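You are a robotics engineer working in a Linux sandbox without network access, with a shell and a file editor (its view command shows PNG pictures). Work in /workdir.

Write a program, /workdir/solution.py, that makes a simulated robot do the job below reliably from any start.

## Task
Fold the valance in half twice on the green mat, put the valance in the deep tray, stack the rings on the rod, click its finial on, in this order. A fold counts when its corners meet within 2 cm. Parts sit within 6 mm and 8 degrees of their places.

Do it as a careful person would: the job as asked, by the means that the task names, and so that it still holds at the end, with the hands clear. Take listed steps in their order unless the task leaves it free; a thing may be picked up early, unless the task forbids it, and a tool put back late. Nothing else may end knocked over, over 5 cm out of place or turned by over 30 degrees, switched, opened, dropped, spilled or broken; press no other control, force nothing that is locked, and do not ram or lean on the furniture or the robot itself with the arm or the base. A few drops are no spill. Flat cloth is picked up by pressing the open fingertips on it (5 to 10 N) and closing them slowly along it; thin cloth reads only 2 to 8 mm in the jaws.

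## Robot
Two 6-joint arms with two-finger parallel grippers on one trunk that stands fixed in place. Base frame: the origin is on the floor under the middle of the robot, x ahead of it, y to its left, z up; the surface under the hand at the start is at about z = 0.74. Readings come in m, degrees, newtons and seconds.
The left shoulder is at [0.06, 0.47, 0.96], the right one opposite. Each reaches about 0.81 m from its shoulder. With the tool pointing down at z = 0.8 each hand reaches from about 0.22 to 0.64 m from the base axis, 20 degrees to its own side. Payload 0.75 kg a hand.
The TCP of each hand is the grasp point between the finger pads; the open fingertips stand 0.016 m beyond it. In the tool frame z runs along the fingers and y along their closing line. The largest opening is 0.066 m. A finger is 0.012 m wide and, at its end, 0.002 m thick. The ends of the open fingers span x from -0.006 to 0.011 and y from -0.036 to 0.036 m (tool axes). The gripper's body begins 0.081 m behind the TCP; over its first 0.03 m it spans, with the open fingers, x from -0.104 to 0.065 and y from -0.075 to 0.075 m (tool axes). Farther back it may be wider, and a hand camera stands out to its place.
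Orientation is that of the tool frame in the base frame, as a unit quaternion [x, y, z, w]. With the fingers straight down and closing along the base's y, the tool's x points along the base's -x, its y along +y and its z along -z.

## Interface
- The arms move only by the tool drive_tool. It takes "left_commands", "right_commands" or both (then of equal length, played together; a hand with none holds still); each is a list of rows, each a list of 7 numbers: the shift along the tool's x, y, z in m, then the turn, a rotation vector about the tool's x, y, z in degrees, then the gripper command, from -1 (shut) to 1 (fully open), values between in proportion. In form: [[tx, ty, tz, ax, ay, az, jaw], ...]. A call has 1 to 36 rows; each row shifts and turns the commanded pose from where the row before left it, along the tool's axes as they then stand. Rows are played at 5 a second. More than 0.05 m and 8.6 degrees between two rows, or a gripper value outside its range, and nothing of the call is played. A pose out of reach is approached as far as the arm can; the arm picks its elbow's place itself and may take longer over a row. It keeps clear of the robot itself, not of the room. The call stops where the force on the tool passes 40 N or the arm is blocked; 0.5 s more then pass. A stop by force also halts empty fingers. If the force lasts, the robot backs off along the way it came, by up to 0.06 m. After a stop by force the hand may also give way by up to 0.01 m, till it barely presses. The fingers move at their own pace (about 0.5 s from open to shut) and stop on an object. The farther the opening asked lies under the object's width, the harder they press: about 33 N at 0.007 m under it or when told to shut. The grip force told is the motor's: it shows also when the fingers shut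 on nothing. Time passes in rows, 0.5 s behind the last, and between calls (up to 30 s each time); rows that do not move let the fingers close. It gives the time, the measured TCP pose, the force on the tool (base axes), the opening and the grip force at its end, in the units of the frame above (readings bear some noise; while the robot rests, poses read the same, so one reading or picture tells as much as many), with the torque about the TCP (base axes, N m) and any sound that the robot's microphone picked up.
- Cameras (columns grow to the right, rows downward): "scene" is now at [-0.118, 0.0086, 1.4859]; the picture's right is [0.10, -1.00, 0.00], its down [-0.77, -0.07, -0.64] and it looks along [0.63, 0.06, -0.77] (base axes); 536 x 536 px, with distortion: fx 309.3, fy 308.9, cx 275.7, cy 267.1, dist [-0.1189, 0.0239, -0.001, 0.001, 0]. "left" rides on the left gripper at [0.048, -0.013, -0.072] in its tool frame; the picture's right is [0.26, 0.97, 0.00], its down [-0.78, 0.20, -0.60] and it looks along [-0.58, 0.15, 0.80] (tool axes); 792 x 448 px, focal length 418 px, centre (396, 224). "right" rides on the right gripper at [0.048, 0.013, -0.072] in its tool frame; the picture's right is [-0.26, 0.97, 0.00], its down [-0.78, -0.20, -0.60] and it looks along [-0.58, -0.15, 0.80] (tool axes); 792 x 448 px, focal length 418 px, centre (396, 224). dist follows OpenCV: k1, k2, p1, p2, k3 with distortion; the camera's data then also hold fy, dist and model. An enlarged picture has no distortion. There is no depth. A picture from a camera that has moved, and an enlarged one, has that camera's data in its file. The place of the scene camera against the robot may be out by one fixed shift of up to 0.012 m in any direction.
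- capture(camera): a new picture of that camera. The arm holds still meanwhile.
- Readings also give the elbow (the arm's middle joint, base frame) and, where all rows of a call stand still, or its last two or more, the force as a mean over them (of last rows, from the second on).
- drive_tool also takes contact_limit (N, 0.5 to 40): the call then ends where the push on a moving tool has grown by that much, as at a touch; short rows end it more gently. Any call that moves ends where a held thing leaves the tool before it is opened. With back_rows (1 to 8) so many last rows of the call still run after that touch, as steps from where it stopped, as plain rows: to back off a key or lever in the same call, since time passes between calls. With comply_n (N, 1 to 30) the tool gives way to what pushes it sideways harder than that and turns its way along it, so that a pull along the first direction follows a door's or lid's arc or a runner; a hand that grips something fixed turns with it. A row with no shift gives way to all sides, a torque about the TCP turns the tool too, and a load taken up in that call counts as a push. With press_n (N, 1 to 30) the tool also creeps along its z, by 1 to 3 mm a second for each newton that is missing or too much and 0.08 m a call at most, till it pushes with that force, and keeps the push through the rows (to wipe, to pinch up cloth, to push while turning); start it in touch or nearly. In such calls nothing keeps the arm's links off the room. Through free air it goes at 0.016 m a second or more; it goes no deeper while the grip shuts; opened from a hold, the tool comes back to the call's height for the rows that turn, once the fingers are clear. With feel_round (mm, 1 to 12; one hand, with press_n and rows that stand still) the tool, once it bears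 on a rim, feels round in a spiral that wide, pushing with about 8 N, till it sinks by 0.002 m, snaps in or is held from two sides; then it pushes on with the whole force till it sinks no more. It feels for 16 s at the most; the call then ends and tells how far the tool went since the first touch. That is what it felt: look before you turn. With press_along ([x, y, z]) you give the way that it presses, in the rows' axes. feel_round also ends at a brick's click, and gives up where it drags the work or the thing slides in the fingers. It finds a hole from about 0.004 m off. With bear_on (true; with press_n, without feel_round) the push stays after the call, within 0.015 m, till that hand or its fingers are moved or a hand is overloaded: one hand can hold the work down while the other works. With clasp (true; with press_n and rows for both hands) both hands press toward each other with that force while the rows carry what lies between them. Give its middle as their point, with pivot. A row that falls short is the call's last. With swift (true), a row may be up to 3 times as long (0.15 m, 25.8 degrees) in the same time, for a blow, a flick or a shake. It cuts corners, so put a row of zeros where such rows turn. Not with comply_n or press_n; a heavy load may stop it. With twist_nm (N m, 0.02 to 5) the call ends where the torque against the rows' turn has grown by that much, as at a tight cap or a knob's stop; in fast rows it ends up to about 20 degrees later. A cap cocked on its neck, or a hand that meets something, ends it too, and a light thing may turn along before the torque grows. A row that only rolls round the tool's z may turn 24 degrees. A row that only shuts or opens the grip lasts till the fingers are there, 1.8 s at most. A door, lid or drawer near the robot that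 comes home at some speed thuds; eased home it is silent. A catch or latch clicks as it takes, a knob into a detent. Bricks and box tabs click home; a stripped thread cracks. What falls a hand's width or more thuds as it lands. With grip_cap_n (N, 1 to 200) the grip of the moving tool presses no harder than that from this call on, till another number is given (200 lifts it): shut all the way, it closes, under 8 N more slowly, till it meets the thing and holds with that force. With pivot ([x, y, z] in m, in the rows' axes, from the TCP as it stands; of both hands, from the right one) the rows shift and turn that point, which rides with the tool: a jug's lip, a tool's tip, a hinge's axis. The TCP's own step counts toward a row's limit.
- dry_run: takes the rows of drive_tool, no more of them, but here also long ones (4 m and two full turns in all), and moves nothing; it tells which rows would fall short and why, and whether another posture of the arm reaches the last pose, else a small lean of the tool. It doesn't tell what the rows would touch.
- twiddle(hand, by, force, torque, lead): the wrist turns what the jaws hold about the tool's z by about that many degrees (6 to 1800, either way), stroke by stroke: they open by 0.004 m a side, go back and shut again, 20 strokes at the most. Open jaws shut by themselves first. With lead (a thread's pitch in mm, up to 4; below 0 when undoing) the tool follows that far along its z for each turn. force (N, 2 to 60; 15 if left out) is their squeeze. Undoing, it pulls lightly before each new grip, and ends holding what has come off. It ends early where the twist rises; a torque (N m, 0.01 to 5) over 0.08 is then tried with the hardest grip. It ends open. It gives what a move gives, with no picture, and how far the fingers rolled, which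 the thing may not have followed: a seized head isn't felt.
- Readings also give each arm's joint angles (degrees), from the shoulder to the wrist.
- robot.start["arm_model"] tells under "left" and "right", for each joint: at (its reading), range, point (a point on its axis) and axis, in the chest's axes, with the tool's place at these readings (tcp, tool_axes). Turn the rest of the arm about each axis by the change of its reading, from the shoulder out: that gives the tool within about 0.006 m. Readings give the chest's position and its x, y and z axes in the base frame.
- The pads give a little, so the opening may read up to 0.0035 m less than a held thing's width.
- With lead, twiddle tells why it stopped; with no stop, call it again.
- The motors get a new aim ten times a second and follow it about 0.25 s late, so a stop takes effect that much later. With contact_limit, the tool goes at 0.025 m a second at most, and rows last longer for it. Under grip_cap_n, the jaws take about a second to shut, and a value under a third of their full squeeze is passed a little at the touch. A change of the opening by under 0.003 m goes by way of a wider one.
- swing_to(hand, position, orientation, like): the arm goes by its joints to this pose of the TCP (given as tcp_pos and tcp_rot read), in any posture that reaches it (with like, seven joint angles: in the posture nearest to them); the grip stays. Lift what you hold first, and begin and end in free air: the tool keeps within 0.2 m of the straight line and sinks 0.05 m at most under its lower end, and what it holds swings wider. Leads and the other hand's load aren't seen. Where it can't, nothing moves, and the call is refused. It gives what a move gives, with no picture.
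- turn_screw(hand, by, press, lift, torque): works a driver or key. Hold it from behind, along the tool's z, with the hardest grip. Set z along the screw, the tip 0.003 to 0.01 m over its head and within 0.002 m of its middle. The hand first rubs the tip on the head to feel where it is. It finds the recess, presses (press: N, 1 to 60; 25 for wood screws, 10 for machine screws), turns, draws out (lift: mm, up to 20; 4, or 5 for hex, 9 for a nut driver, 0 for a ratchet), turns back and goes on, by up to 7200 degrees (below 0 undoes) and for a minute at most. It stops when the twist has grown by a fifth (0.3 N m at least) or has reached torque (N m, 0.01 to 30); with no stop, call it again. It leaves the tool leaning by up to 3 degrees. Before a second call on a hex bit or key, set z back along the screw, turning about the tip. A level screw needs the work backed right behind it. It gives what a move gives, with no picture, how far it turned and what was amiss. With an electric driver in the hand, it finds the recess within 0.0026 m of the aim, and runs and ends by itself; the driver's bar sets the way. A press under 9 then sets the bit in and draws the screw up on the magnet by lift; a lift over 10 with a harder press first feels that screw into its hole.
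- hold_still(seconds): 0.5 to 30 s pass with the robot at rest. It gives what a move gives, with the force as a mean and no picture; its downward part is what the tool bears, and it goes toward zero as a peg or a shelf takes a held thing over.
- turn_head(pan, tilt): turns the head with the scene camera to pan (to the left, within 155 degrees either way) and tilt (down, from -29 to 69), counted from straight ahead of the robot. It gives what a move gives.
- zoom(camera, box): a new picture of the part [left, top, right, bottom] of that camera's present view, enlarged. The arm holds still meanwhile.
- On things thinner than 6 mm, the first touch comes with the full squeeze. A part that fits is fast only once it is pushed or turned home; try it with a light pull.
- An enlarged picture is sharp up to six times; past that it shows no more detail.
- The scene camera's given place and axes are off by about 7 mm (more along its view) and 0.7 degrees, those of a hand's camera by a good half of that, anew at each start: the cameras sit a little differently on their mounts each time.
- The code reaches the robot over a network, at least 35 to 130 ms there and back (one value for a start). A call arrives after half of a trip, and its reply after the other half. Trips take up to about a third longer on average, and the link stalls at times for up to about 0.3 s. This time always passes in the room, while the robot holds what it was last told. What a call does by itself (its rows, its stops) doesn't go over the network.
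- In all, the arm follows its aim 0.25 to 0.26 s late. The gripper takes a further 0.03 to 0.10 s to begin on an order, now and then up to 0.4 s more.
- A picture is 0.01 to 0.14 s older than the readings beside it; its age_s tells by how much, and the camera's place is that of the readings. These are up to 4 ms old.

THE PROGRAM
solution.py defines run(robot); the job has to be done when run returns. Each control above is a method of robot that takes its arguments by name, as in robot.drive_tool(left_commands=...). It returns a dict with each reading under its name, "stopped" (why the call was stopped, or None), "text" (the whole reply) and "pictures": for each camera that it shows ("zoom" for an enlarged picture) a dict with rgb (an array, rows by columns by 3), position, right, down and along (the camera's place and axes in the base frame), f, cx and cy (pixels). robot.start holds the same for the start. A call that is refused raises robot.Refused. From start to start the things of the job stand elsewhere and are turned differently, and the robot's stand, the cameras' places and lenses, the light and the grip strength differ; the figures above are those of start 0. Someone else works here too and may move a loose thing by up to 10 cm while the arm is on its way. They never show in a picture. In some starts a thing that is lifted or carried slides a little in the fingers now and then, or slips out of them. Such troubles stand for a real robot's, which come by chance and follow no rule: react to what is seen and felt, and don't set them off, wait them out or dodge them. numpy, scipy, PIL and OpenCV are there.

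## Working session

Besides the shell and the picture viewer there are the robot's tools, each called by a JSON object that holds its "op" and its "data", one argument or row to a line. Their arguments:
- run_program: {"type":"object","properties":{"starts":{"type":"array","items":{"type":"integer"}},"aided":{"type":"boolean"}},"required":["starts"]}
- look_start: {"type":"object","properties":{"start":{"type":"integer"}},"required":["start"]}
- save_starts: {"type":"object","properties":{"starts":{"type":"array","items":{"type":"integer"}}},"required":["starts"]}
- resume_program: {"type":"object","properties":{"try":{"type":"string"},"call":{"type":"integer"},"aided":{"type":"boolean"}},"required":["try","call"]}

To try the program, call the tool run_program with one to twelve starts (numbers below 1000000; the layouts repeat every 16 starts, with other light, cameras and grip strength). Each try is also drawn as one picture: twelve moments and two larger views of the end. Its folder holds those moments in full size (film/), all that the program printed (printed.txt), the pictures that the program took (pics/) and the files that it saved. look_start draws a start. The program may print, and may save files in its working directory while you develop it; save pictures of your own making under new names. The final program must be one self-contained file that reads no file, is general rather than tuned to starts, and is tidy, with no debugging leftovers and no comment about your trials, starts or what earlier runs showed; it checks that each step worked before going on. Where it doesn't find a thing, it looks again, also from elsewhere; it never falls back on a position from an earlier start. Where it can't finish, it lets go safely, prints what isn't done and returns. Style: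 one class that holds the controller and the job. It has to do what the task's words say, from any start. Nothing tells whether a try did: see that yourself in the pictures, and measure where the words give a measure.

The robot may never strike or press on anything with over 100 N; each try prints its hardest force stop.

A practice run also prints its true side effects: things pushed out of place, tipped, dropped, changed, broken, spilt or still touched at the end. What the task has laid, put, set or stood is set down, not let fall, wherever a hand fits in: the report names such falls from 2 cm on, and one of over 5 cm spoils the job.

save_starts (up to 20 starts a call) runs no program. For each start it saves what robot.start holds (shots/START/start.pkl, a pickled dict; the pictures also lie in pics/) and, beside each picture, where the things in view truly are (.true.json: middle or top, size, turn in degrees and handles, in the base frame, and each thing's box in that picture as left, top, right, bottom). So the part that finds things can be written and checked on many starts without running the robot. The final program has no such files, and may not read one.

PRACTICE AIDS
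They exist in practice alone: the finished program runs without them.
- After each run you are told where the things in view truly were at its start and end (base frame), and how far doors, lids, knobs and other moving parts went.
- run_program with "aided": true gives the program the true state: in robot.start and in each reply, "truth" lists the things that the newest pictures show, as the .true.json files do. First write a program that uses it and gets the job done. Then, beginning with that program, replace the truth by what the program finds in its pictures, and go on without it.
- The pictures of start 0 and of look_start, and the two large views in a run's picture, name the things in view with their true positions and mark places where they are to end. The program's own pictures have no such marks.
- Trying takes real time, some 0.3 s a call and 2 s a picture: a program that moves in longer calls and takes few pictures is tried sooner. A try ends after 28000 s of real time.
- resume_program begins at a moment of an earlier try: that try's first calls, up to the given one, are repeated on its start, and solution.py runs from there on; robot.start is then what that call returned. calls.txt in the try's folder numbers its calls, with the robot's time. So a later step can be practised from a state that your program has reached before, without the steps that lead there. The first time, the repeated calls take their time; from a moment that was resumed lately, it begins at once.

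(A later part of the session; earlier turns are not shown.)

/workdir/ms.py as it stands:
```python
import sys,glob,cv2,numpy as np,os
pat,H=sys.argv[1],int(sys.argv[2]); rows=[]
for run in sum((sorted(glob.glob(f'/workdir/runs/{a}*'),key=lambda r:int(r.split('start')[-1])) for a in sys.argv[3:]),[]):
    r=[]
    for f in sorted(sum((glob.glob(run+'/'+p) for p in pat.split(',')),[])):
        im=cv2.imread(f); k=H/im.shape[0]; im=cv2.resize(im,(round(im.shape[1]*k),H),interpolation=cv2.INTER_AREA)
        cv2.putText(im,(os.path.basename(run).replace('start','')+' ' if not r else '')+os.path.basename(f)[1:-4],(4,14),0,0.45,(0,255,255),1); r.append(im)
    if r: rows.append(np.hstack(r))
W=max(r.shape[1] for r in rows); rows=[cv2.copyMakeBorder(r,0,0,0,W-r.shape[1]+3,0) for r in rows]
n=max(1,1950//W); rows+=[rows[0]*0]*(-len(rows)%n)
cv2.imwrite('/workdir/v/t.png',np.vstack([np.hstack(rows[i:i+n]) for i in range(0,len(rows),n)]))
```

```bash
cd /workdir && sed -n 961,1440p solution.py
```

```text
                 for hand, index, way in (("left", 3, -1), ("right", 0, 1))}
        self.pinch({hand: self.across(hand, point + 0.016 * inward, self.left_of(inward), -PRESS)
                    for hand, (point, inward) in edges.items()})
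        middle, _ = self.take_hold(0.004)
        for back, height in ((0.015, 0.1), (0.065, 0.27)):
            self.carry(0, [(middle[0] - back, self.lane, height)], 0.15)
        path = [(-0.025, 0.255), (-0.015, 0.236), (0.05, 0.208), (0.122, 0.159), (0.2, 0.076), (0.235, 0.017), (0.245, 0.008)]
        self.lay(0, np.array([self.near, self.lane]), path, 0.024, [(0.28, 0.02), (0.28, 0.1)], 0.12)

    def stroke(self, hand, point, closing, height, shift):
        """Touch the cloth with the fingertips and draw it along."""
        pose = self.across(hand, point, closing, height)
        self.come_down({hand: pose}, 0.012)
        self.move({hand: self.shifted(pose, np.r_[shift, 0])}, speed=0.02, rest=1)
        self.rise([hand])
        self.park(hand)

    def dress(self, hand, outline, floor, folds):
        """Draw the top layer's corner toward the others by light strokes.  Gives the outline and how far the corners lie apart."""
        touch, stalls, before = TOUCH[folds], 0, None
        for strokes in range(8):
            outline = self.see_cloth((outline.min(axis=0) + outline.max(axis=0)) / 2, FOLDED[folds].max() + 0.16, floor + 0.003)
            origin, ways, top, nearest, leftmost = self.see_corners(outline, FOLDED[folds], floor + TOUCH[folds] + 0.002)
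            loose = np.hypot(np.linalg.norm([nearest - top, leftmost - top], axis=1), (0.003 * folds, 0.0035 * folds)).max()
            apart = max(loose, np.linalg.norm(nearest - leftmost))
            if before is not None and before[0] - loose < 0.001:
                stalls += 1
                touch += 0.001 if np.linalg.norm(origin + top @ ways - before[1]) > 0.004 else -0.0015
            if folds == 1:
                excess = np.maximum(top - (0.011, 0.007), 0)
                way, length = (0.6 * excess[1], 0) - excess, 1.3 * np.linalg.norm(excess) + 0.003
                done = np.linalg.norm(excess) < 0.0028 or (stalls > 1 and apart < 0.017)
            else:
                way = (nearest + leftmost) / 2 + (0.002, 0) - top
                length = min(loose - 0.009, np.linalg.norm(way))
                done = loose < 0.015 + 0.0004 * strokes or length < 0.004
            if done or strokes == 7:
                return outline, apart
            before = loose, origin + top @ ways
            self.stroke(hand, origin + (top + (0.027, 0.021)) @ ways, ways[1], floor + touch,
                        np.clip(length, 0.006, 0.014) * self.unit(way) @ ways)

    def fold_second(self, outline):
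        """Lift the double valance by the middles of its crease and of its lower layer's free edge, and lay it to the left."""
        near, inward, far = self.middles(outline)
        bare, ahead = self.bare_strip(near, inward), self.unit(far - near)
        near = near + 0.004 * self.left_of(inward) + (bare - 0.0135) / 2 * inward
        self.pinch({"right": self.downward(self.at(near, -0.003), self.yaw_of(-inward)),
                    "left": self.across("left", far - 0.018 * ahead, self.left_of(ahead), -PRESS)},
                   aside=-0.003 * self.left_of(inward), tries=2)
        middle, heading = self.take_hold(0.002)
        self.carry(heading, [(*middle, 0.08)])
        self.carry(-90, [(*middle, 0.2)])
        self.hold["right"] = self.turn((0, np.radians(28), 0)) @ self.hold["right"]   # trailing fingers keep the halves level
        path = [(-0.025, 0.188), (-0.005, 0.17), (0.048, 0.15), (0.102, 0.115), (0.16, 0.055), (0.184, 0.012)]
        self.lay(-90, np.array([middle[0], self.lane + 0.17]), path, 0.028, [(0.214, 0.025), (0.214, 0.1)])

    def fold_valance(self):
        """Take the valance on from whatever state it is seen in, till it lies folded twice.

        A poor first fold is hung out again; twice over, since the cloth's bias wants the same face up.
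        """
        for _ in range(14):
            outline = self.see_cloth((0.5, self.lane), 0.7)
            folds = self.count_folds(outline)
            if folds:
                outline, apart = self.dress("left", outline, 0, folds)
                if folds == 2:
                    return
                if apart > MEET or self.bare_strip(*self.middles(outline)[:2]) < 0.008:
                    folds = None
            elif self.hangs and self.hangs % 2 == 0:
                folds = None
            try:
                {None: self.open_out, 0: self.fold_first, 1: self.fold_second}[folds](outline)
            except Slipped:
                self.let_go()
        raise Failed("the valance would not lie folded")

    def slide_tray(self, place, yaw):
        """Slide the deep tray there by its left wall.  Gives its middle and direction before and after."""
        def wall(middle, direction, height):
            point = middle + (DEEP_TRAY[1] - TRAY_RIM) / 2 * self.left_of(self.heading(direction))
            return self.downward(self.at(point, height), direction, 10)

        tray, first = self.see_tray(), None
        for _ in range(4):
            self.travel({"right": self.reachable("right", wall(*tray, 0.1))}, 0.02)
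            held = self.move({"right": [wall(*tray, height) for height in (0.05, 0.019)]}, speed=0.08)
            if held:
                self.grip(["right"], 0.0, 3, grip_cap_n=200)
                held = abs(self.state["right_finger_gap"] - TRAY_RIM) < 0.0025
            if held:
                self.move({"right": wall(place, yaw, 0.019)}, speed=0.1, rest=2)
            self.grip(["right"], 0.018, 2)
            self.rise(["right"])
            self.park("right")
            taken, tray = tray, self.see_tray()
            if held and first is None:
                first = taken[0] + tray[0] - place, taken[1]
            if first is not None and np.linalg.norm(tray[0] - place) < 0.012 and abs(tray[1] - yaw) < 4:
                return first, tray
        raise Failed("the deep tray could not be slid")

    def drag_in(self, outline, tray):
        """Take the folded valance by its crease and drag it low over the tray's wall, which keeps the layers together."""
        (x, y), yaw = tray
        corners = self.corners(outline)
        inward = self.left_of(self.unit(corners[1] - corners[0]))
        length = np.linalg.norm(corners[1] - corners[0])
        self.scoop({hand: (self.along(outline, corners[0], 1, distance)[0], inward, self.yaw_of(way * self.left_of(inward)))
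                    for hand, distance, way in (("left", 0.032, 1), ("right", length - 0.026, -1))})
        middle, heading = self.take_hold()
        self.hold = {hand: self.downward(UP, own)[:3, :3] for hand, own in zip(HANDS, (90, -90))}
        self.carry(heading, [(*middle, 0.045)], 0.08)
        path = (0.12, 0.055), (0.06, 0.055), (0.0, 0.05), (-0.045, 0.035), (-0.068, 0.019)
        self.carry(87 + yaw, [(x + 0.008, y + side, height) for side, height in path], 0.08)
        self.grip(HANDS, 0.024, 2)
        self.move(self.bar(87 + yaw, [(x + 0.008, y - 0.076, height) for height in (0.04, 0.1)]), speed=0.1)
        self.park(*HANDS)

    def lies_in(self, outline, tray):
        offsets = (outline - tray[0]) @ self.turn(np.radians(tray[1]) * UP)[:2, :2]
        return (np.abs(offsets) < DEEP_TRAY[:2] / 2).all()

    def put_in_tray(self):
        """Draw the tray up to the folded valance, put that in, and slide the tray back."""
        outline = self.see_cloth((0.4, self.lane + 0.08), 0.5)
        corners = self.corners(outline)
        self.tray_home, tray = self.slide_tray((corners[0] + corners[1]) / 2 + (0.01, -0.039 - DEEP_TRAY[1] / 2), 0)
        for _ in range(3):
            try:
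                self.drag_in(outline, tray)
            except Slipped:
                self.let_go()
            outline = self.see_cloth(tray[0], 0.4, TRAY_FLOOR + 0.003)
            if self.lies_in(outline, tray) or self.count_folds(outline) != 2:
                break
        if not self.lies_in(outline, tray) or self.count_folds(outline) != 2:
            raise Failed("the valance does not lie folded in the tray")
        apart = self.dress("right", outline, TRAY_FLOOR, 2)[1]
        self.return_tray()
        if apart > MEET:
            print(f"Perhaps not done: the corners of the valance seem to lie {100 * apart:.1f} cm apart.")

    def return_tray(self):
        home, self.tray_home = self.tray_home, None
        if home is not None:
            self.slide_tray(*home)

    # ------------------------------------------------------------------ rings and finial

    def survey(self):
        """Park the left hand and note the rod, the rings on it, the small tray, the wall and the loose parts."""
        self.park("left")
        centre = np.array([0.48, 0.42])
        view = self.scene_view(self.at(centre, 0), 0.65)
        rod = self.find(view, "rod", centre, 0.3, pixel=0.001)
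        if rod is None:
            rod = self.search("rod")
        if rod is None:
            raise Failed("the rod is not to be seen")
        self.rod = rod
        self.ring_tray = self.find_tray(view, "ring tray", np.array([0.36, 0.36]))
        rgb, places = self.top_view(view, (0.5, 0.6), 0.4, pixel=0.002)
        self.wall = places[0, np.argmax(self.is_mat(rgb).mean(axis=0) > 0.3), 1] + 0.012
        self.count_rings()
        view = self.without(view, "rod", self.at(self.rod, 0))
        self.loose = [(kind, place) for kind in PARTS for score, place, _ in self.locate(view, kind, centre, 0.3, 0.002, pixel=0.001)
                      if score > LIKE_ENOUGH[kind] and place[1] < self.wall - 0.02]

    def count_rings(self):
        """Count the rings on the rod: each shows a little more brown beside the shaft than the one under it."""
        view = self.scene_view(self.at(self.rod, 0.04), 0.2)
        likeness = self.likeness("ring", view["rgb"], 0.0004)[0]
        for _ in range(2):
            rod = self.find(view, "rod", self.rod, 0.008)
            self.rod = self.rod if rod is None else rod
            covered = self.silhouette(view, self.shape("rod")[2:], self.at(self.rod, 0))
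            for self.stacked in range(7):
                ring = self.silhouette(view, self.shape("ring"), self.at(self.rod, BASE_HEIGHT + self.stacked * RING_HEIGHT))
                if likeness[ring > covered].sum() <= 0:
                    break
                covered |= ring

    def search(self, kind, wide=True):
        """Look for a thing from elsewhere: behind the rod and over the mat with the hand camera, and all over with the head."""
        spots = [] if kind == "rod" else [(self.rod + (0.09, 0.02), -60)]
        if wide:
            spots += [((x, y), -20) for x in (0.33, 0.52, 0.7) for y in (0.48, 0.28, 0.08)]
        for spot, yaw in spots:
            pose = self.downward(self.at(spot, 0), yaw) @ self.pose((0.09, 0, -0.16))
            pose[0, 3] = max(pose[0, 3], 0.26)
            self.move({"left": self.reachable("left", pose)}, speed=0.25, rest=1)
            view = self.hand_view("left")
            if kind != "rod":
                view = self.without(view, "rod", self.at(self.rod, 0))
            for score, place, _ in self.locate(view, kind, np.array(spot), 0.12, pixel=0.001):
                if score > LIKE_ENOUGH[kind] + 0.15 and not self.given_up(place):
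                    return place
        return None

    def given_up(self, place):
        return sum(np.linalg.norm(place - other) < 0.015 for other in self.misses) >= 3

    def in_ring_tray(self, places):
        """How far places lie inside the small tray's outer edge."""
        if self.ring_tray is None:
            return np.full(np.shape(places)[:-1], -1.0)
        centre, yaw = self.ring_tray
        return (RING_TRAY[:2] / 2 - np.abs((places - centre) @ self.turn(np.radians(yaw) * UP)[:2, :2])).min(axis=-1)

    def floor_at(self, place):
        """Height of what a part at this place lies on."""
        return TRAY_FLOOR * (self.in_ring_tray(place) > 0)

    def rim_room(self, pose, gap, place):
        """How far the fingertips stay from the small tray's rim, on the side of the part at place."""
        tips = np.array([(x, y * (gap / 2 + 0.002), 0, 1) for x in (-0.006, 0.006) for y in (-1, 1)]) @ pose.T
        if tips[:, 2].min() > MAT_Z + RING_TRAY[2] + 0.001:
            return 1.0
        inside = self.in_ring_tray(tips[:, :2])
        return inside.min() - TRAY_RIM if self.floor_at(place) else -inside.max()

    def crowding(self, pose, gap, place):
        """How close the left hand comes, at this pose, to all but the part at place."""
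        fingers = [(x * (0.006 + 0.2 * up), y * (gap / 2 + 0.003 + 0.4 * up), -up)
                   for up in np.arange(0, 0.1, 0.01) for x in (-1, 0, 1) for y in (-1, 1)]
        body = [(x, y, -0.097) for x in np.linspace(-0.107, 0.062, 10) for y in np.linspace(-0.075, 0.075, 9)]
        camera = [(x, y, -0.078) for x in (0.035, 0.06) for y in (-0.035, -0.013, 0.01)]
        points = np.array(fingers + body + camera) @ pose[:3, :3].T + pose[:3, 3] - MAT_Z * UP
        posts = [(*self.rod, BASE_RADIUS, BASE_HEIGHT), (*self.rod, SHAFT_RADIUS, PEG_TOP)]
        posts += [(*other, PARTS[kind][0], 2 * PARTS[kind][1] + self.floor_at(other))
                  for kind, other in self.loose if np.linalg.norm(other - place) > 0.025]
        posts = np.array(posts)[:, None]
        room = np.maximum(np.linalg.norm(points[:, :2] - posts[..., :2], axis=2) - posts[..., 2], points[:, 2] - posts[..., 3])
        cost = 10 * max(0.016 - min(room.min(), self.wall - points[:, 1].max()), 0)
        cost += 10 * max(0.178 - points[points[:, 2] < 0.13, 0].min(initial=1), 0)
        return cost + 3 * np.clip(0.005 - self.rim_room(pose, gap, place), 0, 0.007)

    def grasp_pose(self, kind, place, yaw, lean):
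        """The pose that has the part's widest girth between the pads and the fingertips just off the floor."""
        middle, clearance = PARTS[kind][1:]
        pose = self.downward(self.at(place, self.floor_at(place) + middle), yaw, lean)
        return self.shifted(pose, (middle - clearance - 0.005 * np.linalg.norm(pose[:2, 2])) / -pose[2, 2] * pose[:3, 2])

    def hover_pose(self, grasp):
        """A pose above all things from which the hand camera has the place of a grasp between the fingers."""
        hover = grasp @ self.pose((0.04, 0, -0.11))
        hover[2, 3] = MAT_Z + PEG_TOP + 0.025
        return hover

    def choose_grasp(self, kind, place, gap):
        """The yaw and lean that keep the hand clear of other things and let it reach both the part and the rod."""
        upright = self.downward(self.at(self.rod, PEG_TOP + 0.012), self.bearing("left", self.rod))
        needed = self.apart(upright, self.reachable("left", upright))[1]
        choices = []
        for yaw in range(-110, 111, 10):
            for lean in (-10, -5, 0, 3, 6, 10, 15, 20, 25, 30, 35):
                grasp = self.grasp_pose(kind, place, yaw, lean)
                poses = [self.hover_pose(grasp), self.shifted(grasp, 0.03 * UP), grasp]
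                if max(self.wrist_span("left", pose) for pose in poses) <= REACH:
                    cost = sum(self.crowding(pose, gap, place) for pose in poses[::2])
                    cost += 0.00005 * abs(yaw - self.bearing("left", place)) + 0.00003 * (lean - needed) ** 2
                    choices.append((cost + (0.003 if kind == "finial" else 0.0005) * max(needed - lean, 0), yaw, lean, poses))
        for _, yaw, lean, poses in sorted(choices, key=lambda choice: choice[0])[:25]:
            if self.can_reach("left", poses):
                return yaw, lean
        return None

    def holds(self, kind):
        return abs(self.state["left_finger_gap"] - 2 * PARTS[kind][0] + 0.001) < 0.005

    def nudge(self, grasp, shift):
        """Put the shut fingertips into a ring and slide it along."""
        path = [self.shifted(grasp, np.r_[part * shift, height]) for part, height in ((0, 0.1), (0, 0.03), (0, 0.001), (1, 0.001))]
        self.move({"left": [self.reachable("left", pose) for pose in path[:2]]}, speed=0.15, gap=0.002)
        self.move({"left": [self.reachable("left", pose) for pose in path[2:]]}, speed=0.04, rest=1)
        self.move({"left": [self.reachable("left", self.shifted(grasp, np.r_[0.85 * shift, height])) for height in (0.001, 0.1)]},
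                  speed=0.15)

    def pick_up(self, kind, place):
        """Take a part with the left hand.  Gives the hand's pose there and the place of the part's foot in the hand, or None."""
        gap = 2 * PARTS[kind][0] + 0.012
        angles = self.choose_grasp(kind, place, gap)
        if angles is None:
            return None
        self.move({"left": self.hover_pose(self.grasp_pose(kind, place, *angles))}, speed=0.25, gap=gap, rest=1)
        view = self.without(self.hand_view("left"), "rod", self.at(self.rod, 0))
        place = self.find(view, kind, place, 0.02, self.floor_at(place))
        if place is None:
            return None
        grasp = self.grasp_pose(kind, place, *angles)
        if kind == "ring" and self.floor_at(place) and self.rim_room(grasp, gap, place) < 0.001:
            self.nudge(grasp, 0.032 * self.unit(self.ring_tray[0] - place))
            return None
        above = self.reachable("left", self.shifted(grasp, 0.1 * UP))
        self.move({"left": [above, self.shifted(grasp, 0.03 * UP)]}, speed=0.15)
        self.move({"left": grasp}, speed=0.05, rest=1)
        self.settle(["left"], 0.0015, 1)
        for cap in (12, 200):
            self.grip(["left"], 0.0, grip_cap_n=cap)
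        taken, held = self.where("left"), self.holds(kind)
        if not held:
            self.grip(["left"], gap)
        self.move({"left": [self.shifted(grasp, 0.03 * UP), above]}, speed=0.15)
        self.anchor("left")
        foot = self.at(place, self.floor_at(place))
        return (grasp, np.linalg.inv(taken) @ self.pose(foot, self.turn(np.radians(angles[0]) * UP))) if held else None

    def over_rod(self, held, height, back=0.0):
        """The hand's pose that holds a part upright with its foot at this height on the rod's axis, or short of it."""
        frame = self.pose(self.at(self.rod, height), self.turn(np.radians(self.bearing("left", self.rod)) * UP))
        frame = frame @ self.pose((-back, 0, 0))
        for lean in np.radians(np.arange(30)):
            pose = frame @ self.pose(axes=self.turn((0, -lean, 0))) @ np.linalg.inv(held)
            if self.wrist_span("left", pose) <= REACH:
                break
        return pose

    def take_aim(self, kind, held):
        """Look from just short of the rod at both it and the part.  Gives the part's place in the hand, or None."""
        self.move({"left": self.over_rod(held, PEG_TOP + 0.02, 0.08 if kind == "ring" else 0.14)}, rest=1)
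        view = self.hand_view("left")
        hand = view["pose"] @ np.linalg.inv(self.mounted(view["mount"], self.errors["left"])) @ self.pose(TIP)
        foot = (hand @ held)[:3, 3]
        ray, matches = self.unit(foot - view["pose"][:3, 3]), []
        for slide in np.arange(-0.005, 0.0091, 0.001):
            near = foot + slide * ray
            matches += [(score - 4 * abs(slide), np.r_[place, near[2]])
                        for score, place, _ in self.locate(view, kind, near, 0.01, near[2] - MAT_Z, pixel=0.0003)]
        score, foot = max(matches, key=lambda match: match[0], default=(0, None))
        if score < LIKE_ENOUGH[kind] or not self.holds(kind):
            return None
        rod = self.find(self.without(view, kind, foot), "rod", self.rod, 0.015)
        if rod is None:
            return None
        self.rod = rod
        return self.pose((np.linalg.inv(hand) @ np.r_[foot, 1])[:3], held[:3, :3])

    def put_back(self):
        """Set what the left hand holds down where it was taken."""
        (kind, grasp), self.carried = self.carried, None
        if self.state["left_finger_gap"] < 0.003:
            return
        self.move({"left": [self.reachable("left", self.shifted(grasp, 0.11 * UP)), self.shifted(grasp, 0.03 * UP)]})
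        self.move({"left": self.shifted(grasp, 0.001 * UP)}, speed=0.05, rest=1)
        self.grip(["left"], 2 * PARTS[kind][0] + 0.012, 2)
        self.move({"left": self.reachable("left", self.shifted(grasp, 0.11 * UP))}, speed=0.15)

    def bring(self, kind, place):
        """Fetch a part and hold it just over the rod's peg.  Gives its pose in the hand, or None."""
        self.misses.append(place)
        taken = self.pick_up(kind, place)
        if taken is None:
            return None
        self.carried, held = (kind, taken[0]), taken[1]
        for _ in range(3):
            aimed = self.take_aim(kind, held)
            if aimed is not None:
                self.move({"left": [self.over_rod(aimed, PEG_TOP + lift) for lift in (0.015, 0.003)]}, speed=0.1)
                self.settle(["left"], 0.0007)
            if not self.holds(kind):
                break
            if aimed is not None:
                return aimed
            self.survey()
        self.put_back()
        return None

    def leave_rod(self, kind, held):
        self.carried = None
        self.grip(["left"], 2 * PARTS[kind][0] + 0.014, 2)
        self.move({"left": [self.over_rod(held, height) for height in (SHAFT_TOP, PEG_TOP + 0.035)]}, speed=0.15)

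    def stack_rings(self):
        expected = 0
        for _ in range(20):
            self.survey()
            rings = [place for kind, place in self.loose if kind == "ring" and not self.given_up(place)]
            expected = max(expected, self.stacked + len(rings))
            place = max(rings, key=lambda ring: ring[0]) if rings else self.search("ring", wide=self.stacked < expected)
            if place is None:
                break
            held = self.bring("ring", place)
            if held is not None:
                heights = SHAFT_TOP - 0.008, BASE_HEIGHT + self.stacked * RING_HEIGHT + 0.001
                self.move({"left": [self.over_rod(held, height) for height in heights]}, speed=0.05, rest=1)
                self.leave_rod("ring", held)
        if self.stacked < expected or not expected:
            raise Failed(f"only {self.stacked} rings are on the rod")

    def finial_is_on(self):
        self.park("left")
        view = self.scene_view(self.at(self.rod, SHAFT_TOP), 0.2)
        return self.find(view, "finial", self.rod, 0.005, SHAFT_TOP) is not None

    def find_peg(self, held):
        """Lower the finial over the peg, trying round about while it stands on it.  Gives its place in the hand, or None."""
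        for x, y in ((0, 0), (3, 0), (-3, 0), (0, 3), (0, -3), (6, 0), (-6, 0)):
            tried = held @ self.pose((x / 1000, y / 1000, 0))
            self.move({"left": self.over_rod(tried, PEG_TOP + 0.003)}, speed=0.05)
            self.settle(["left"], 0.0007)
            self.move({"left": self.over_rod(tried, SHAFT_TOP + 0.003)}, speed=0.02, rest=1)
            if (self.where("left") @ held)[2, 3] < MAT_Z + PEG_TOP - 0.004:
                return tried
            self.move({"left": self.over_rod(tried, PEG_TOP + 0.005)}, speed=0.05)
        return None

    def press_finial(self, held):
        """Press harder and harder till the finial snaps."""
        for depth in (0.008, 0.013, 0.018):
            self.move({"left": self.over_rod(held, SHAFT_TOP - depth)}, speed=0.02, rest=1)
            if any(sound in str(self.state.get("heard")) for sound in ("snap", "click")):
                return True
        return False

    def click_finial(self):
        for _ in range(6):
            self.survey()
            balls = [place for kind, place in self.loose if kind == "finial" and not self.given_up(place)]
            place = balls[0] if balls else self.search("finial")
            if place is None:
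                break
            held = self.bring("finial", place)
            if held is None:
                continue
            held = self.find_peg(held)
            if held is None:
                self.put_back()
                continue
            clicked = self.press_finial(held)
            self.move({"left": self.over_rod(held, SHAFT_TOP - 0.002)}, speed=0.05)
            self.leave_rod("finial", held)
            if self.finial_is_on() and clicked:
                return
        raise Failed("the finial is not clicked on")

    # ------------------------------------------------------------------ the job

    def let_go(self):
        """Set down what the hands hold, open them and take them clear."""
        if self.carried is not None:
            self.put_back()
        lowered = {}
        for hand in HANDS:
            x, y, height = self.goal[hand][:3, 3] - MAT_Z * UP
            if self.gap[hand] == 0 and self.has_cloth(hand) and height > 0.06:
                pose = self.pose(self.at((min(x + height, 0.6), y), 0.04), self.goal[hand][:3, :3])
                lowered[hand] = self.reachable(hand, pose)
        if lowered:
            self.move(lowered, speed=0.12)
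        self.grip([hand for hand in HANDS if self.gap[hand] < 0.028] or HANDS, 0.028, 2)
        self.rise(HANDS, 0.15)
        self.park(*HANDS)

    def run(self):
        steps = [("fold the valance twice", (self.calibrate, self.choose_lane, self.fold_valance)),
                 ("put the valance in the deep tray", (self.put_in_tray,)),
                 ("stack the rings on the rod", (self.stack_rings,)),
                 ("click the finial on", (self.click_finial,))]
        try:
            while steps:
                for action in steps[0][1]:
                    action()
                steps.pop(0)
        except (Failed, self.robot.Refused) as error:
            print(f"Not done: {', '.join(name for name, _ in steps)} ({error}).")
            for tidy_up in (self.let_go, self.return_tray):
                with contextlib.suppress(Failed, self.robot.Refused):
                    tidy_up()


def run(robot):
    Job(robot).run()
```

```bash
cd /workdir && cp v/e70_build.py solution.py && echo -n 0 > v/variant.txt && cat dev.py | head -80 && cat seq.py && python3 seq.py 119 | head -60
```

```text
# ---- development harness
import pickle, time, os
np.set_printoptions(precision=1, suppress=True, linewidth=200)
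class Spy:
    def __init__(s, r, n=0): s.r=r; s.n=n; s.start=r.start; s.Refused=r.Refused; s.last=r.start
    def __getattr__(s, k):
        f=getattr(s.r,k)
        def g(**kw):
            s.n+=1; s.last=f(**kw); return s.last
        return g
class Dev(Job):
    verbose=False
    def play(self, steps, **o):
        ok=super().play(steps, **o)
        if self.verbose or not ok:
            for h in steps:
                w=self.where(h); g=[p for p,_ in steps[h] if p is not None]; g=g[-1] if g else w
                self.note(f"{'' if ok else 'STOP '}#{self.robot.n} t={self.state['t']:.0f} {h[0]} n={len(steps[h])} at",(w[:3,3]-[0,0,MAT_Z])*1000,'err',(w-g)[:3,3]*1000,np.degrees(self.turn_of(w[:3,:3]@g[:3,:3].T)),'F',self.state[h+'_contact_force'],f"gap {self.state[h+'_finger_gap']*1000:.1f} {self.state[h+'_grasp_force']}",o or '',self.state['stopped'] or '')
        extra=[l for l in self.state['text'].split('\n') if not l.startswith(('t:','left_','right_','chest','head pan','left joints allow','right joints allow','stops so far','stopped in'))]
        if extra: self.note('    TEXT',extra)
        if 'out of reach' in self.state['text']: print('OUT OF REACH',self.robot.n)
        return ok
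    def checkpoint(self,name):
        d={k:v for k,v in self.__dict__.items() if k not in('robot',)}
        d['_n']=self.robot.n
        name+='' if not os.path.exists(f'ck_{name}.pkl') else f'_{self.robot.n}'
        pickle.dump(d,open(f'ck_{name}.pkl','wb')); self.note('CHECKPOINT',name,'call',self.robot.n,'t',self.state['t'])
    @classmethod
    def restore(cls,robot,path):
        d=pickle.load(open(path,'rb')); j=cls.__new__(cls); j.robot=Spy(robot,d.pop('_n')); j.__dict__.update(d); return j
    def resync(self):
        self.state=self.robot.start
        for h in HANDS:
            self.command[h]=self.reading(h); self.goal[h]=self.where(h); self.gap[h]=self.state[h+'_finger_gap']; self.adrift.add(h); self.anchor(h)
    def truth(self,name='valance'):
        return [t for t in self.robot.last.get('truth',[]) if t['name']==name]
    def off(self):
        return np.r_[(self.phase-[0.002,0.0275]+0.025)%0.05-0.025,0]
    def tc(self,label=''):
        t=self.truth()
        if not t: return None
        c=np.array(t[0]['own_corners'])+self.off(); d=lambda a,b:round(np.linalg.norm(c[a]-c[b])*1000)
        self.note('TRUTH',label,((c-[0,0,MAT_Z])*1000).round().astype(int).tolist(),'top',t[0]['top_z'],'open',t[0].get('lies_open'),'gaps',[d(*p) for p in((0,1),(2,3),(0,2),(0,3),(1,2),(1,3))])
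        return c
    def keep(self,name,v):
        cv2.imwrite(f's{self.shots:02d}_{name}.png',np.clip(v['rgb'],0,255).astype(np.uint8)[...,::-1]); pickle.dump((v,self.robot.last.get('truth'),self.off()),open(f's{self.shots:02d}_{name}.pkl','wb'))
    def snap(self,name,centre=(0.45,0.05),size=0.7,hands=()):
        self.shots=getattr(self,'shots',0)+1
        if size: self.keep(name,self.scene_view(self.at(centre,0),size)); self.tc(name)
        for h in hands: self.keep(name+'_'+h[0],self.hand_view(h,learn=False))
    def scene_view(self,*a):
        self.lastview=super().scene_view(*a); return self.lastview
    def see_cloth(self,centre,size,height=0.003):
        o=super().see_cloth(centre,size,height); self.shots=getattr(self,'shots',0)+1
        pickle.dump((self.lastview,self.robot.last.get('truth'),self.off()),open(f's{self.shots:02d}_cloth.pkl','wb'))
        m=(o.min(0)+o.max(0))/2; S=(o.max(0)-o.min(0)).max()+0.06; px=S/500
        rgb,pl=self.top_view(self.lastview,m,S,height,px); im=np.clip(rgb,0,255).astype(np.uint8)[...,::-1].copy()
        P=lambda p:np.int32(np.round((pl[0,0]-p[...,:2])[...,::-1]/px))
        for p in P(o[::6]): im[p[1],p[0]]=(0,255,255)
        t=self.truth(); lo=t[0]['lies_open'] if t else 0; k=self.count_folds(o)
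        c=self.tc('in' if height>0.005 else {None:'open',0:'open',1:'f1',2:'f2'}[k])
        for i,p in enumerate([] if c is None else c): cv2.circle(im,tuple(P(p)),3,[(0,0,255),(255,0,255),(255,128,0),(0,128,255)][i],-1)
        cv2.imwrite(f's{self.shots:02d}_cloth.png',im); self.note('corners',(self.corners(o)*1000).round().tolist())
        return o
    def report(self):
        for h in HANDS:
            e=self.errors[h]; self.note(h,len(self.sightings[h]),h in self.tip_pixels,np.degrees(e[:6]),e[6:9]*1e3,np.degrees(e[9:11]),e[11:13]*1e3,e[13:16]*1e3,np.degrees(e[16:]))
        self.note('phase',self.phase*1000,'scene',self.head['pose'][:3,:3]@self.scene_error[:3,3]*1000,np.degrees(self.turn_of(self.scene_error[:3,:3])))
    def st(self,l,hands=HANDS):
        self.note(l,f"#{self.robot.n} t={self.state['t']:.0f}",[(h[0],((self.where(h)[:3,3]-[0,0,MAT_Z])*1000).round().tolist(),self.state[h+'_contact_force'][2],round(self.state[h+'_finger_gap']*1000,1),self.state[h+'_grasp_force']) for h in hands])
    def dbg(self,kind,view,hand,held,foot,rod):
        T=lambda n:[np.array(t['centre'])+self.off() for t in self.truth(n)]
        tr=T('curtain ring' if kind=='ring' else 'ball finial'); 
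        self.note('aim',kind,'moved in hand',((foot-(hand@held)[:3,3])*1000),'gap',round(self.state['left_finger_gap']*1000,1),end=' ')
        if tr:
            t=max(tr,key=lambda p:p[2]); self.note('err',(foot-t+[0,0,0.005 if kind=='ring' else 0.0155])*1000,'tilt',max(self.truth('curtain ring' if kind=='ring' else 'ball finial'),key=lambda t:t['centre'][2])['tilt'],end=' ')
        if rod is not None and T('curtain ring rod'): self.note('rod err',(rod-T('curtain ring rod')[0][:2])*1000,end=' ')
        self.note('')
    def dbh(self,kind,view,place):
import glob,sys,re,ast,numpy as np
for run in sum((sorted(glob.glob(f'/workdir/runs/{a}*'),key=lambda r:int(r.split('start')[-1])) for a in sys.argv[1:]),[]):
    L=open(run+'/log.txt').read().split('\n'); out=[run.split('/')[-1].replace('start','')]; last=None; fin={}
    for l in L:
        if l.startswith('variant'): out.append(re.sub(r"[{}' ]|0\.0+(?=[1-9])",'',l[8:]))
        if l.startswith('scooped'): out.append('sc'+'/'.join(re.findall(r'\], \S+, (\S+),',l)))
        if l.startswith('bare'): out.append('b%.0f'%(1000*float(l[5:])))
        if l.startswith(('FAILED','DONE','SLIP')): out.append(l)
        m=re.match(r'TRUTH (\w+) (\[\[.*\]\]) top (\S+) open (\S+) gaps (.*)',l)
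        if m and m[1] in('open','f1','f2','in'):
            c=np.array(ast.literal_eval(m[2])); g=ast.literal_eval(m[5])
            if m[1]!=last: out.append('| '+m[1]); last=m[1]
            out.append(m[4] if m[1]=='open' else max(g[:2]) if m[1]=='f1' else f"{max(g)}{['AB','CD','AC','AD','BC','BD'][int(np.argmax(g))]}")
    p=open(run+'/printed.txt').read()
    if 'Traceback' in p: out.append(p.strip().split('\n')[-1])
    if 'OUT OF REACH' in p: out.append('OOR')
    print(*out)
119_460 | open 0.6 0.96 | f1 16 16 12 b14 | f2 19AD 19AD 19AD sc10.0/3.5 | in 16AD 16AD 14AC DONE
119_461 | open 0.6 0.94 | f1 17 17 10 9 b12 | f2 17AD 17AD 14AC 14AC sc10.1/7.3 | in 19CD 19CD 17AC DONE
119_462 | open 0.6 0.99 | f1 19 19 10 b11 | f2 13CD 13CD 13CD sc4.2/3.0 | in 21CD 21CD 20CD 23AC DONE
119_463 | open 0.6 0.91 | f1 17 17 11 b13 | f2 20AD 20AD 15AD 15AD sc10.6/4.3 | in 20CD 20CD 14CD DONE
119_464 | open 0.6 0.95 | f1 18 18 13 12 12 b12 | f2 18AD 18AD 11AB 11AB sc4.2/5.0 | in 16CD 16CD 15AD DONE
119_465 | open 0.6 0.92 | f1 19 19 11 10 b12 | f2 18AD 18AD 14AC 14AC sc8.7/8.4 | in 18AC 18AC 18AC 18AC 17AC DONE
119_466 | open 0.6 0.93 | f1 17 17 15 10 b11 | f2 19AD 19AD 12AD 12AD sc3.6/4.0 | in 22CD 22CD 14AD 13CD DONE
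119_467 | open 0.6 0.95 | f1 18 18 17 16 16 13 11 b12 | f2 19AD 19AD 14AD 14AD sc4.9/4.3 | in 17AC 17AC 18AC DONE
119_468 | open 0.6 0.95 | f1 18 18 15 12 b15 | f2 20AD 20AD 17AD 14AD 14AD sc4.8/2.1 | in 22CD 22CD 22AD 14CD DONE
119_469 | open 0.6 0.91 | f1 18 18 18 13 13 b13 | f2 25AD 25AD 19AD 17AD 17AD 17AD sc5.5/8.6 | in 26AD 26AD 24AD 23AD 19AD 17AB DONE
119_470 | open 0.6 0.9 | f1 19 19 9 b13 | f2 19AD 19AD 14AD 14AD sc9.5/9.0 | in 19AD 19AD 17AC DONE
119_471 | open 0.6 0.99 | f1 17 17 11 b13 | f2 20AD 20AD 15AD 15AD sc4.2/2.1 | in 22AD 22AD 17AD 16AC DONE OOR
```

{"op": "resume_program", "data": {
  "try": "119_start462",
  "call": 92,
  "aided": true
}}

```text
start 462: the program ran to its end; ended at 214 s after 22 calls; force stops 0; side effects: none; picture: runs/120_start462/film.png
truly, at the start (base frame, m): valance middle [0.434, 0.011, 0.746], its own corners [[0.379, -0.011, 0.742], [0.331, -0.235, 0.745], [0.425, 0.037, 0.754], [0.553, 0.255, 0.742]], 60% lying open; green mat top [0.612, 0.019, 0.74], turned -90.0 degrees; order tray top [0.446, -0.391, 0.745], turned -81.0 degrees; curtain ring rod middle [0.626, 0.327, 0.785], turned -22.0 degrees; curtain ring middle [0.261, 0.346, 0.75], turned -89.0 degrees; curtain ring middle [0.406, 0.343, 0.75], turned 44.0 degrees; curtain ring middle [0.512, 0.278, 0.745], turned -179.0 degrees; curtain ring middle [0.495, 0.364, 0.745], turned 14.0 degrees; curtain ring middle [0.397, 0.484, 0.745], turned -44.0 degrees; ball finial middle [0.253, 0.275, 0.76], turned 163.0 degrees; curtain ring tray middle [0.331, 0.313, 0.744], turned -89.0 degrees; deep tray middle [0.446, -0.391, 0.755], turned -81.0 degrees
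truly, at the end (base frame, m): valance middle [0.398, -0.156, 0.749], its own corners [[0.271, -0.086, 0.746], [0.28, -0.082, 0.75], [0.282, -0.072, 0.75], [0.283, -0.088, 0.753]], 26% lying open; green mat top [0.612, 0.019, 0.74], turned -90.0 degrees; order tray top [0.401, -0.153, 0.745], turned -90.0 degrees; curtain ring rod middle [0.626, 0.327, 0.785], turned -22.0 degrees; curtain ring middle [0.261, 0.346, 0.75], turned -89.0 degrees; curtain ring middle [0.406, 0.343, 0.75], turned 44.0 degrees; curtain ring middle [0.512, 0.278, 0.745], turned -179.0 degrees; curtain ring middle [0.495, 0.364, 0.745], turned 14.0 degrees; curtain ring middle [0.397, 0.484, 0.745], turned -44.0 degrees; ball finial middle [0.253, 0.275, 0.76], turned 163.0 degrees; curtain ring tray middle [0.331, 0.313, 0.744], turned -89.0 degrees; bobbin case middle [0.35, -0.62, 0.747], turned -90.0 degrees; hem guide middle [0.275, -0.664, 0.748], turned -90.0 degrees; bobbin cover middle [0.445, -0.625, 0.758], turned -90.0 degrees; wound bobbin middle [0.35, -0.69, 0.746], turned -90.0 degrees; thread guide post middle [0.51, -0.62, 0.766], turned -90.0 degrees
```

{"op": "resume_program", "data": {
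  "try": "119_start462",
  "call": 92,
  "aided": true
}}

```text
start 462: the program ran to its end; ended at 214 s after 22 calls; force stops 0; side effects: none; picture: runs/121_start462/film.png
truly, at the start (base frame, m): valance middle [0.434, 0.011, 0.746], its own corners [[0.379, -0.011, 0.742], [0.331, -0.235, 0.745], [0.425, 0.037, 0.754], [0.553, 0.255, 0.742]], 60% lying open; green mat top [0.612, 0.019, 0.74], turned -90.0 degrees; order tray top [0.446, -0.391, 0.745], turned -81.0 degrees; curtain ring rod middle [0.626, 0.327, 0.785], turned -22.0 degrees; curtain ring middle [0.261, 0.346, 0.75], turned -89.0 degrees; curtain ring middle [0.406, 0.343, 0.75], turned 44.0 degrees; curtain ring middle [0.512, 0.278, 0.745], turned -179.0 degrees; curtain ring middle [0.495, 0.364, 0.745], turned 14.0 degrees; curtain ring middle [0.397, 0.484, 0.745], turned -44.0 degrees; ball finial middle [0.253, 0.275, 0.76], turned 163.0 degrees; curtain ring tray middle [0.331, 0.313, 0.744], turned -89.0 degrees; deep tray middle [0.446, -0.391, 0.755], turned -81.0 degrees
truly, at the end (base frame, m): valance middle [0.398, -0.155, 0.749], its own corners [[0.27, -0.087, 0.746], [0.279, -0.081, 0.749], [0.283, -0.07, 0.748], [0.283, -0.083, 0.753]], 27% lying open; green mat top [0.612, 0.019, 0.74], turned -90.0 degrees; order tray top [0.401, -0.153, 0.745], turned -90.0 degrees; curtain ring rod middle [0.626, 0.327, 0.785], turned -22.0 degrees; curtain ring middle [0.261, 0.346, 0.75], turned -89.0 degrees; curtain ring middle [0.406, 0.343, 0.75], turned 44.0 degrees; curtain ring middle [0.512, 0.278, 0.745], turned -179.0 degrees; curtain ring middle [0.495, 0.364, 0.745], turned 14.0 degrees; curtain ring middle [0.397, 0.484, 0.745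], turned -44.0 degrees; ball finial middle [0.253, 0.275, 0.76], turned 163.0 degrees; curtain ring tray middle [0.331, 0.313, 0.744], turned -89.0 degrees; bobbin case middle [0.35, -0.62, 0.747], turned -90.0 degrees; hem guide middle [0.275, -0.664, 0.748], turned -90.0 degrees; bobbin cover middle [0.445, -0.625, 0.758], turned -90.0 degrees; wound bobbin middle [0.35, -0.69, 0.746], turned -90.0 degrees; thread guide post middle [0.51, -0.62, 0.766], turned -90.0 degrees
```

```bash
cd /workdir && grep -E "REL|down|pushed" runs/120*/log.txt runs/121*/log.txt | cut -c1-220; python3 ms.py 's*_cloth.png' 400 119_start462; ls runs/119_start462 | head -40
```

```text
runs/120_start462/log.txt:REL start [276. -83.   6.] [[9, 5, 3], [12, 16, 2], [13, -5, 6]]
runs/120_start462/log.txt:REL est [13.1 18.6] [ 1.2 14.4] [14.8 -1. ]
runs/120_start462/log.txt:REL down [276. -83.   6.] [[9, 5, 2], [12, 16, 2], [13, -5, 6]]
runs/120_start462/log.txt:down #96 t=188 [('r', [306.0, -60.0, 6.0], 1.3, 0.0, 25.8)]
runs/120_start462/log.txt:REL pushed [276. -84.   6.] [[8, 2, 2], [10, 6, 2], [12, -6, 9]]
runs/120_start462/log.txt:pushed #97 t=190 [('r', [302.0, -75.0, 6.0], -2.1, 0.0, 26.2)]
runs/120_start462/log.txt:REL up [276. -83.   6.] [[9, 4, 3], [11, 13, 5], [12, -5, 6]]
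runs/120_start462/log.txt:REL dressed [276. -83.   6.] [[9, 4, 4], [11, 14, 4], [12, -2, 7]]
runs/121_start462/log.txt:REL start [276. -83.   6.] [[9, 5, 3], [12, 16, 2], [13, -5, 6]]
runs/121_start462/log.txt:REL est [13.1 18.6] [ 1.2 14.4] [14.8 -1. ]
runs/121_start462/log.txt:REL down [276. -83.   6.] [[9, 5, 5], [12, 15, 5], [13, -5, 7]]
runs/121_start462/log.txt:down #96 t=188 [('r', [307.0, -71.0, 8.0], 1.3, 0.0, 25.8)]
runs/121_start462/log.txt:REL pushed [275. -84.   6.] [[9, 4, 2], [11, 13, 1], [13, -5, 9]]
runs/121_start462/log.txt:pushed #97 t=190 [('r', [300.0, -79.0, 8.0], -1.2, 0.0, 26.1)]
runs/121_start462/log.txt:REL up [275. -84.   6.] [[9, 5, 2], [12, 15, 2], [13, -4, 6]]
runs/121_start462/log.txt:REL dressed [275. -84.   6.] [[9, 6, 3], [13, 17, 2], [13, 4, 7]]
calls.txt
ck_calibrate.pkl
ck_choose_lane.pkl
ck_click_finial.pkl
ck_dragged.pkl
ck_dressed1.pkl
ck_dressed2.pkl
ck_fold_valance.pkl
ck_folds0.pkl
ck_folds1.pkl
ck_folds2.pkl
ck_foldsNone.pkl
ck_put_in_tray.pkl
ck_stack_rings.pkl
film
film.png
log.txt
pics
printed.txt
s01_cloth.pkl
s01_cloth.png
s02_cloth.pkl
s02_cloth.png
s03_cloth.pkl
s03_cloth.png
s04_cloth.pkl
s04_cloth.png
s05_cloth.pkl
s05_cloth.png
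s06_cloth.pkl
s06_cloth.png
s07_cloth.pkl
s07_cloth.png
s08_cloth.pkl
s08_cloth.png
s09_cloth.pkl
s09_cloth.png
s10_cloth.pkl
s10_cloth.png
s11_cloth.pkl
```

View /workdir/v/t.png

```text
read_image /workdir/v/t.png failed: ret.returncode=1, ret.stderr=b'convert: the picture is 4803x400 pixels; each side may be at most 4096\n'
```

```bash
cd /workdir && cp v/final_b.py solution.py && cat st2.py && python3 st2.py 119 | cut -c1-260
```

```text
"""corner offsets (B,C,D less A; x,y in mm) at: fold 1 first/last, fold 2 first/last, tray first/last"""
import glob,sys,re,ast,numpy as np
rows=[]
for run in sum((sorted(glob.glob(f'/workdir/runs/{a}*'),key=lambda r:int(r.split('start')[-1])) for a in sys.argv[1:]),[]):
    S={}
    for l in open(run+'/log.txt'):
        m=re.match(r'TRUTH (\w+) (\[\[.*\]\]) top (\S+) open (\S+) gaps (.*)',l)
        if m: S.setdefault(m[1],[]).append(np.array(ast.literal_eval(m[2]))[:,:2])
    r=[]
    for k in('f1','f2','in'):
        for i in(0,-1):
            if k not in S: r+=[np.nan]*(4 if k=='f1' else 6); continue
            c=S[k][i]; r+=[*(c[1]-c[0]),*(c[3]-c[2])] if k=='f1' else list((c[1:]-c[0]).ravel())
    rows.append((run.split('/')[-1].replace('start',''),r))
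def show(n,r):
    f=lambda v:'   .' if np.isnan(v) else f'{v:4.0f}'
    print(f'{n:8}',' |'.join(''.join(map(f,r[a:b])) for a,b in((0,4),(4,8),(8,14),(14,20),(20,26),(26,32))))
print('         f1 B-A D-C       | dressed          | f2 B C D less A          | dressed                  | tray                     | dressed')
for n,r in rows: show(n,r)
R=np.array([r for _,r in rows],float); show('median',np.nanmedian(R,0)); show('mad',1.48*np.nanmedian(np.abs(R-np.nanmedian(R,0)),0))
         f1 B-A D-C       | dressed          | f2 B C D less A          | dressed                  | tray                     | dressed
119_460     3  10  -1 -15 |   5   8   1 -11 |   2   4   0  10  13   7 |   2   4   0  10  13   7 |   6   3   8  11  13  -2 |   5   3   7  11  10  -1
119_461     2  13  -3 -17 |   7   3   5  -6 |   5   4   4  10  13   7 |   5   5   4  11   8   5 |   9   5  11  13  10  -6 |   8   5  10  13  10  -1
119_462     2  12  -5 -18 |   6   4   0  -9 |   9   5   2  11   6  -1 |   9   5   2  11   6  -1 |   9   5  12  16  13  -5 |   9   7  13  19  13   4
119_463     4  13  -2 -17 |   5   7   2 -10 |   5   4   3  11  15   6 |   5   3   0   9  10   5 |   7   2   8  11   9  -9 |   7   2   8  11   9  -3
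119_464     3  15  -3 -18 |   7   7   3 -11 |   9   4   4   7  15   2 |  10   3   5   7   9   0 |  11   2  11   8  12  -8 |  11   2  11   8  13  -4
119_465     2  15  -5 -18 |   8   5   3  -9 |   2   4   1  12  12   8 |   2   5   2  13   5   5 |   7   2  12  13  12  -4 |   7   2  11  13  11  -1
119_466     2  13  -4 -16 |   5   6   1 -10 |   3   2   3   8  14   4 |   4   2   3   8   8   2 |   6   0   8  10  10 -11 |   5   0   8  10   8  -2
119_467     3  12  -4 -17 |   6   5   2 -10 |   4   3   4  10  15   5 |   4   3   5  10  11   5 |   8   3  11  13  13  -1 |   7   4  11  14  10   3
119_468    -4  14  -5 -17 |   1   6   3  -9 |   3   3   3   9  17   5 |   3   3   0   7  10   3 |   5   3   8  11  19  -6 |   5   3   8  11  12  -1
119_469     1  15  -2 -17 |   5   9   0 -12 |   1 -10  -4  -5  -3 -23 |   0  -9  -5  -3  -4 -14 |   1 -17   0  -9   0 -25 |   1 -17   1  -4   3 -12
119_470     1  13  -4 -18 |   7   4   2  -8 |   5   5   3   9  16   8 |   5   5   4  10  11   6 |   7   5  11  13  18  -1 |   7   5  11  13  12   1
119_471     1  12  -1 -16 |   4   6   5  -9 |   5   3   1   8  15   5 |   6   3   1   7  10   3 |   7   5   8  15  18  -1 |   7   4   7  14  13   2
median      2  13  -4 -17 |   6   6   2 -10 |   4   4   3  10  14   5 |   4   3   2  10  10   4 |   7   3  10  12  12  -6 |   7   3   9  12  10  -1
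mad         1   1   2   1 |   1   1   1   1 |   2   1   1   2   2   3 |   2   1   3   2   2   2 |   1   2   2   1   4   5 |   2   1   3   2   2   3
```

```bash
cd /workdir && python3 - <<'E'
import cv2,glob
fs=sorted(glob.glob('runs/119_start462/s*_cloth.png'))
ims=[cv2.resize(cv2.imread(f),(380,380)) for f in fs]
import numpy as np
while len(ims)%4: ims.append(np.zeros_like(ims[0]))
cv2.imwrite('v/t.png',np.vstack([np.hstack(ims[i:i+4]) for i in range(0,len(ims),4)]))
E
```

```text
(no output)
```

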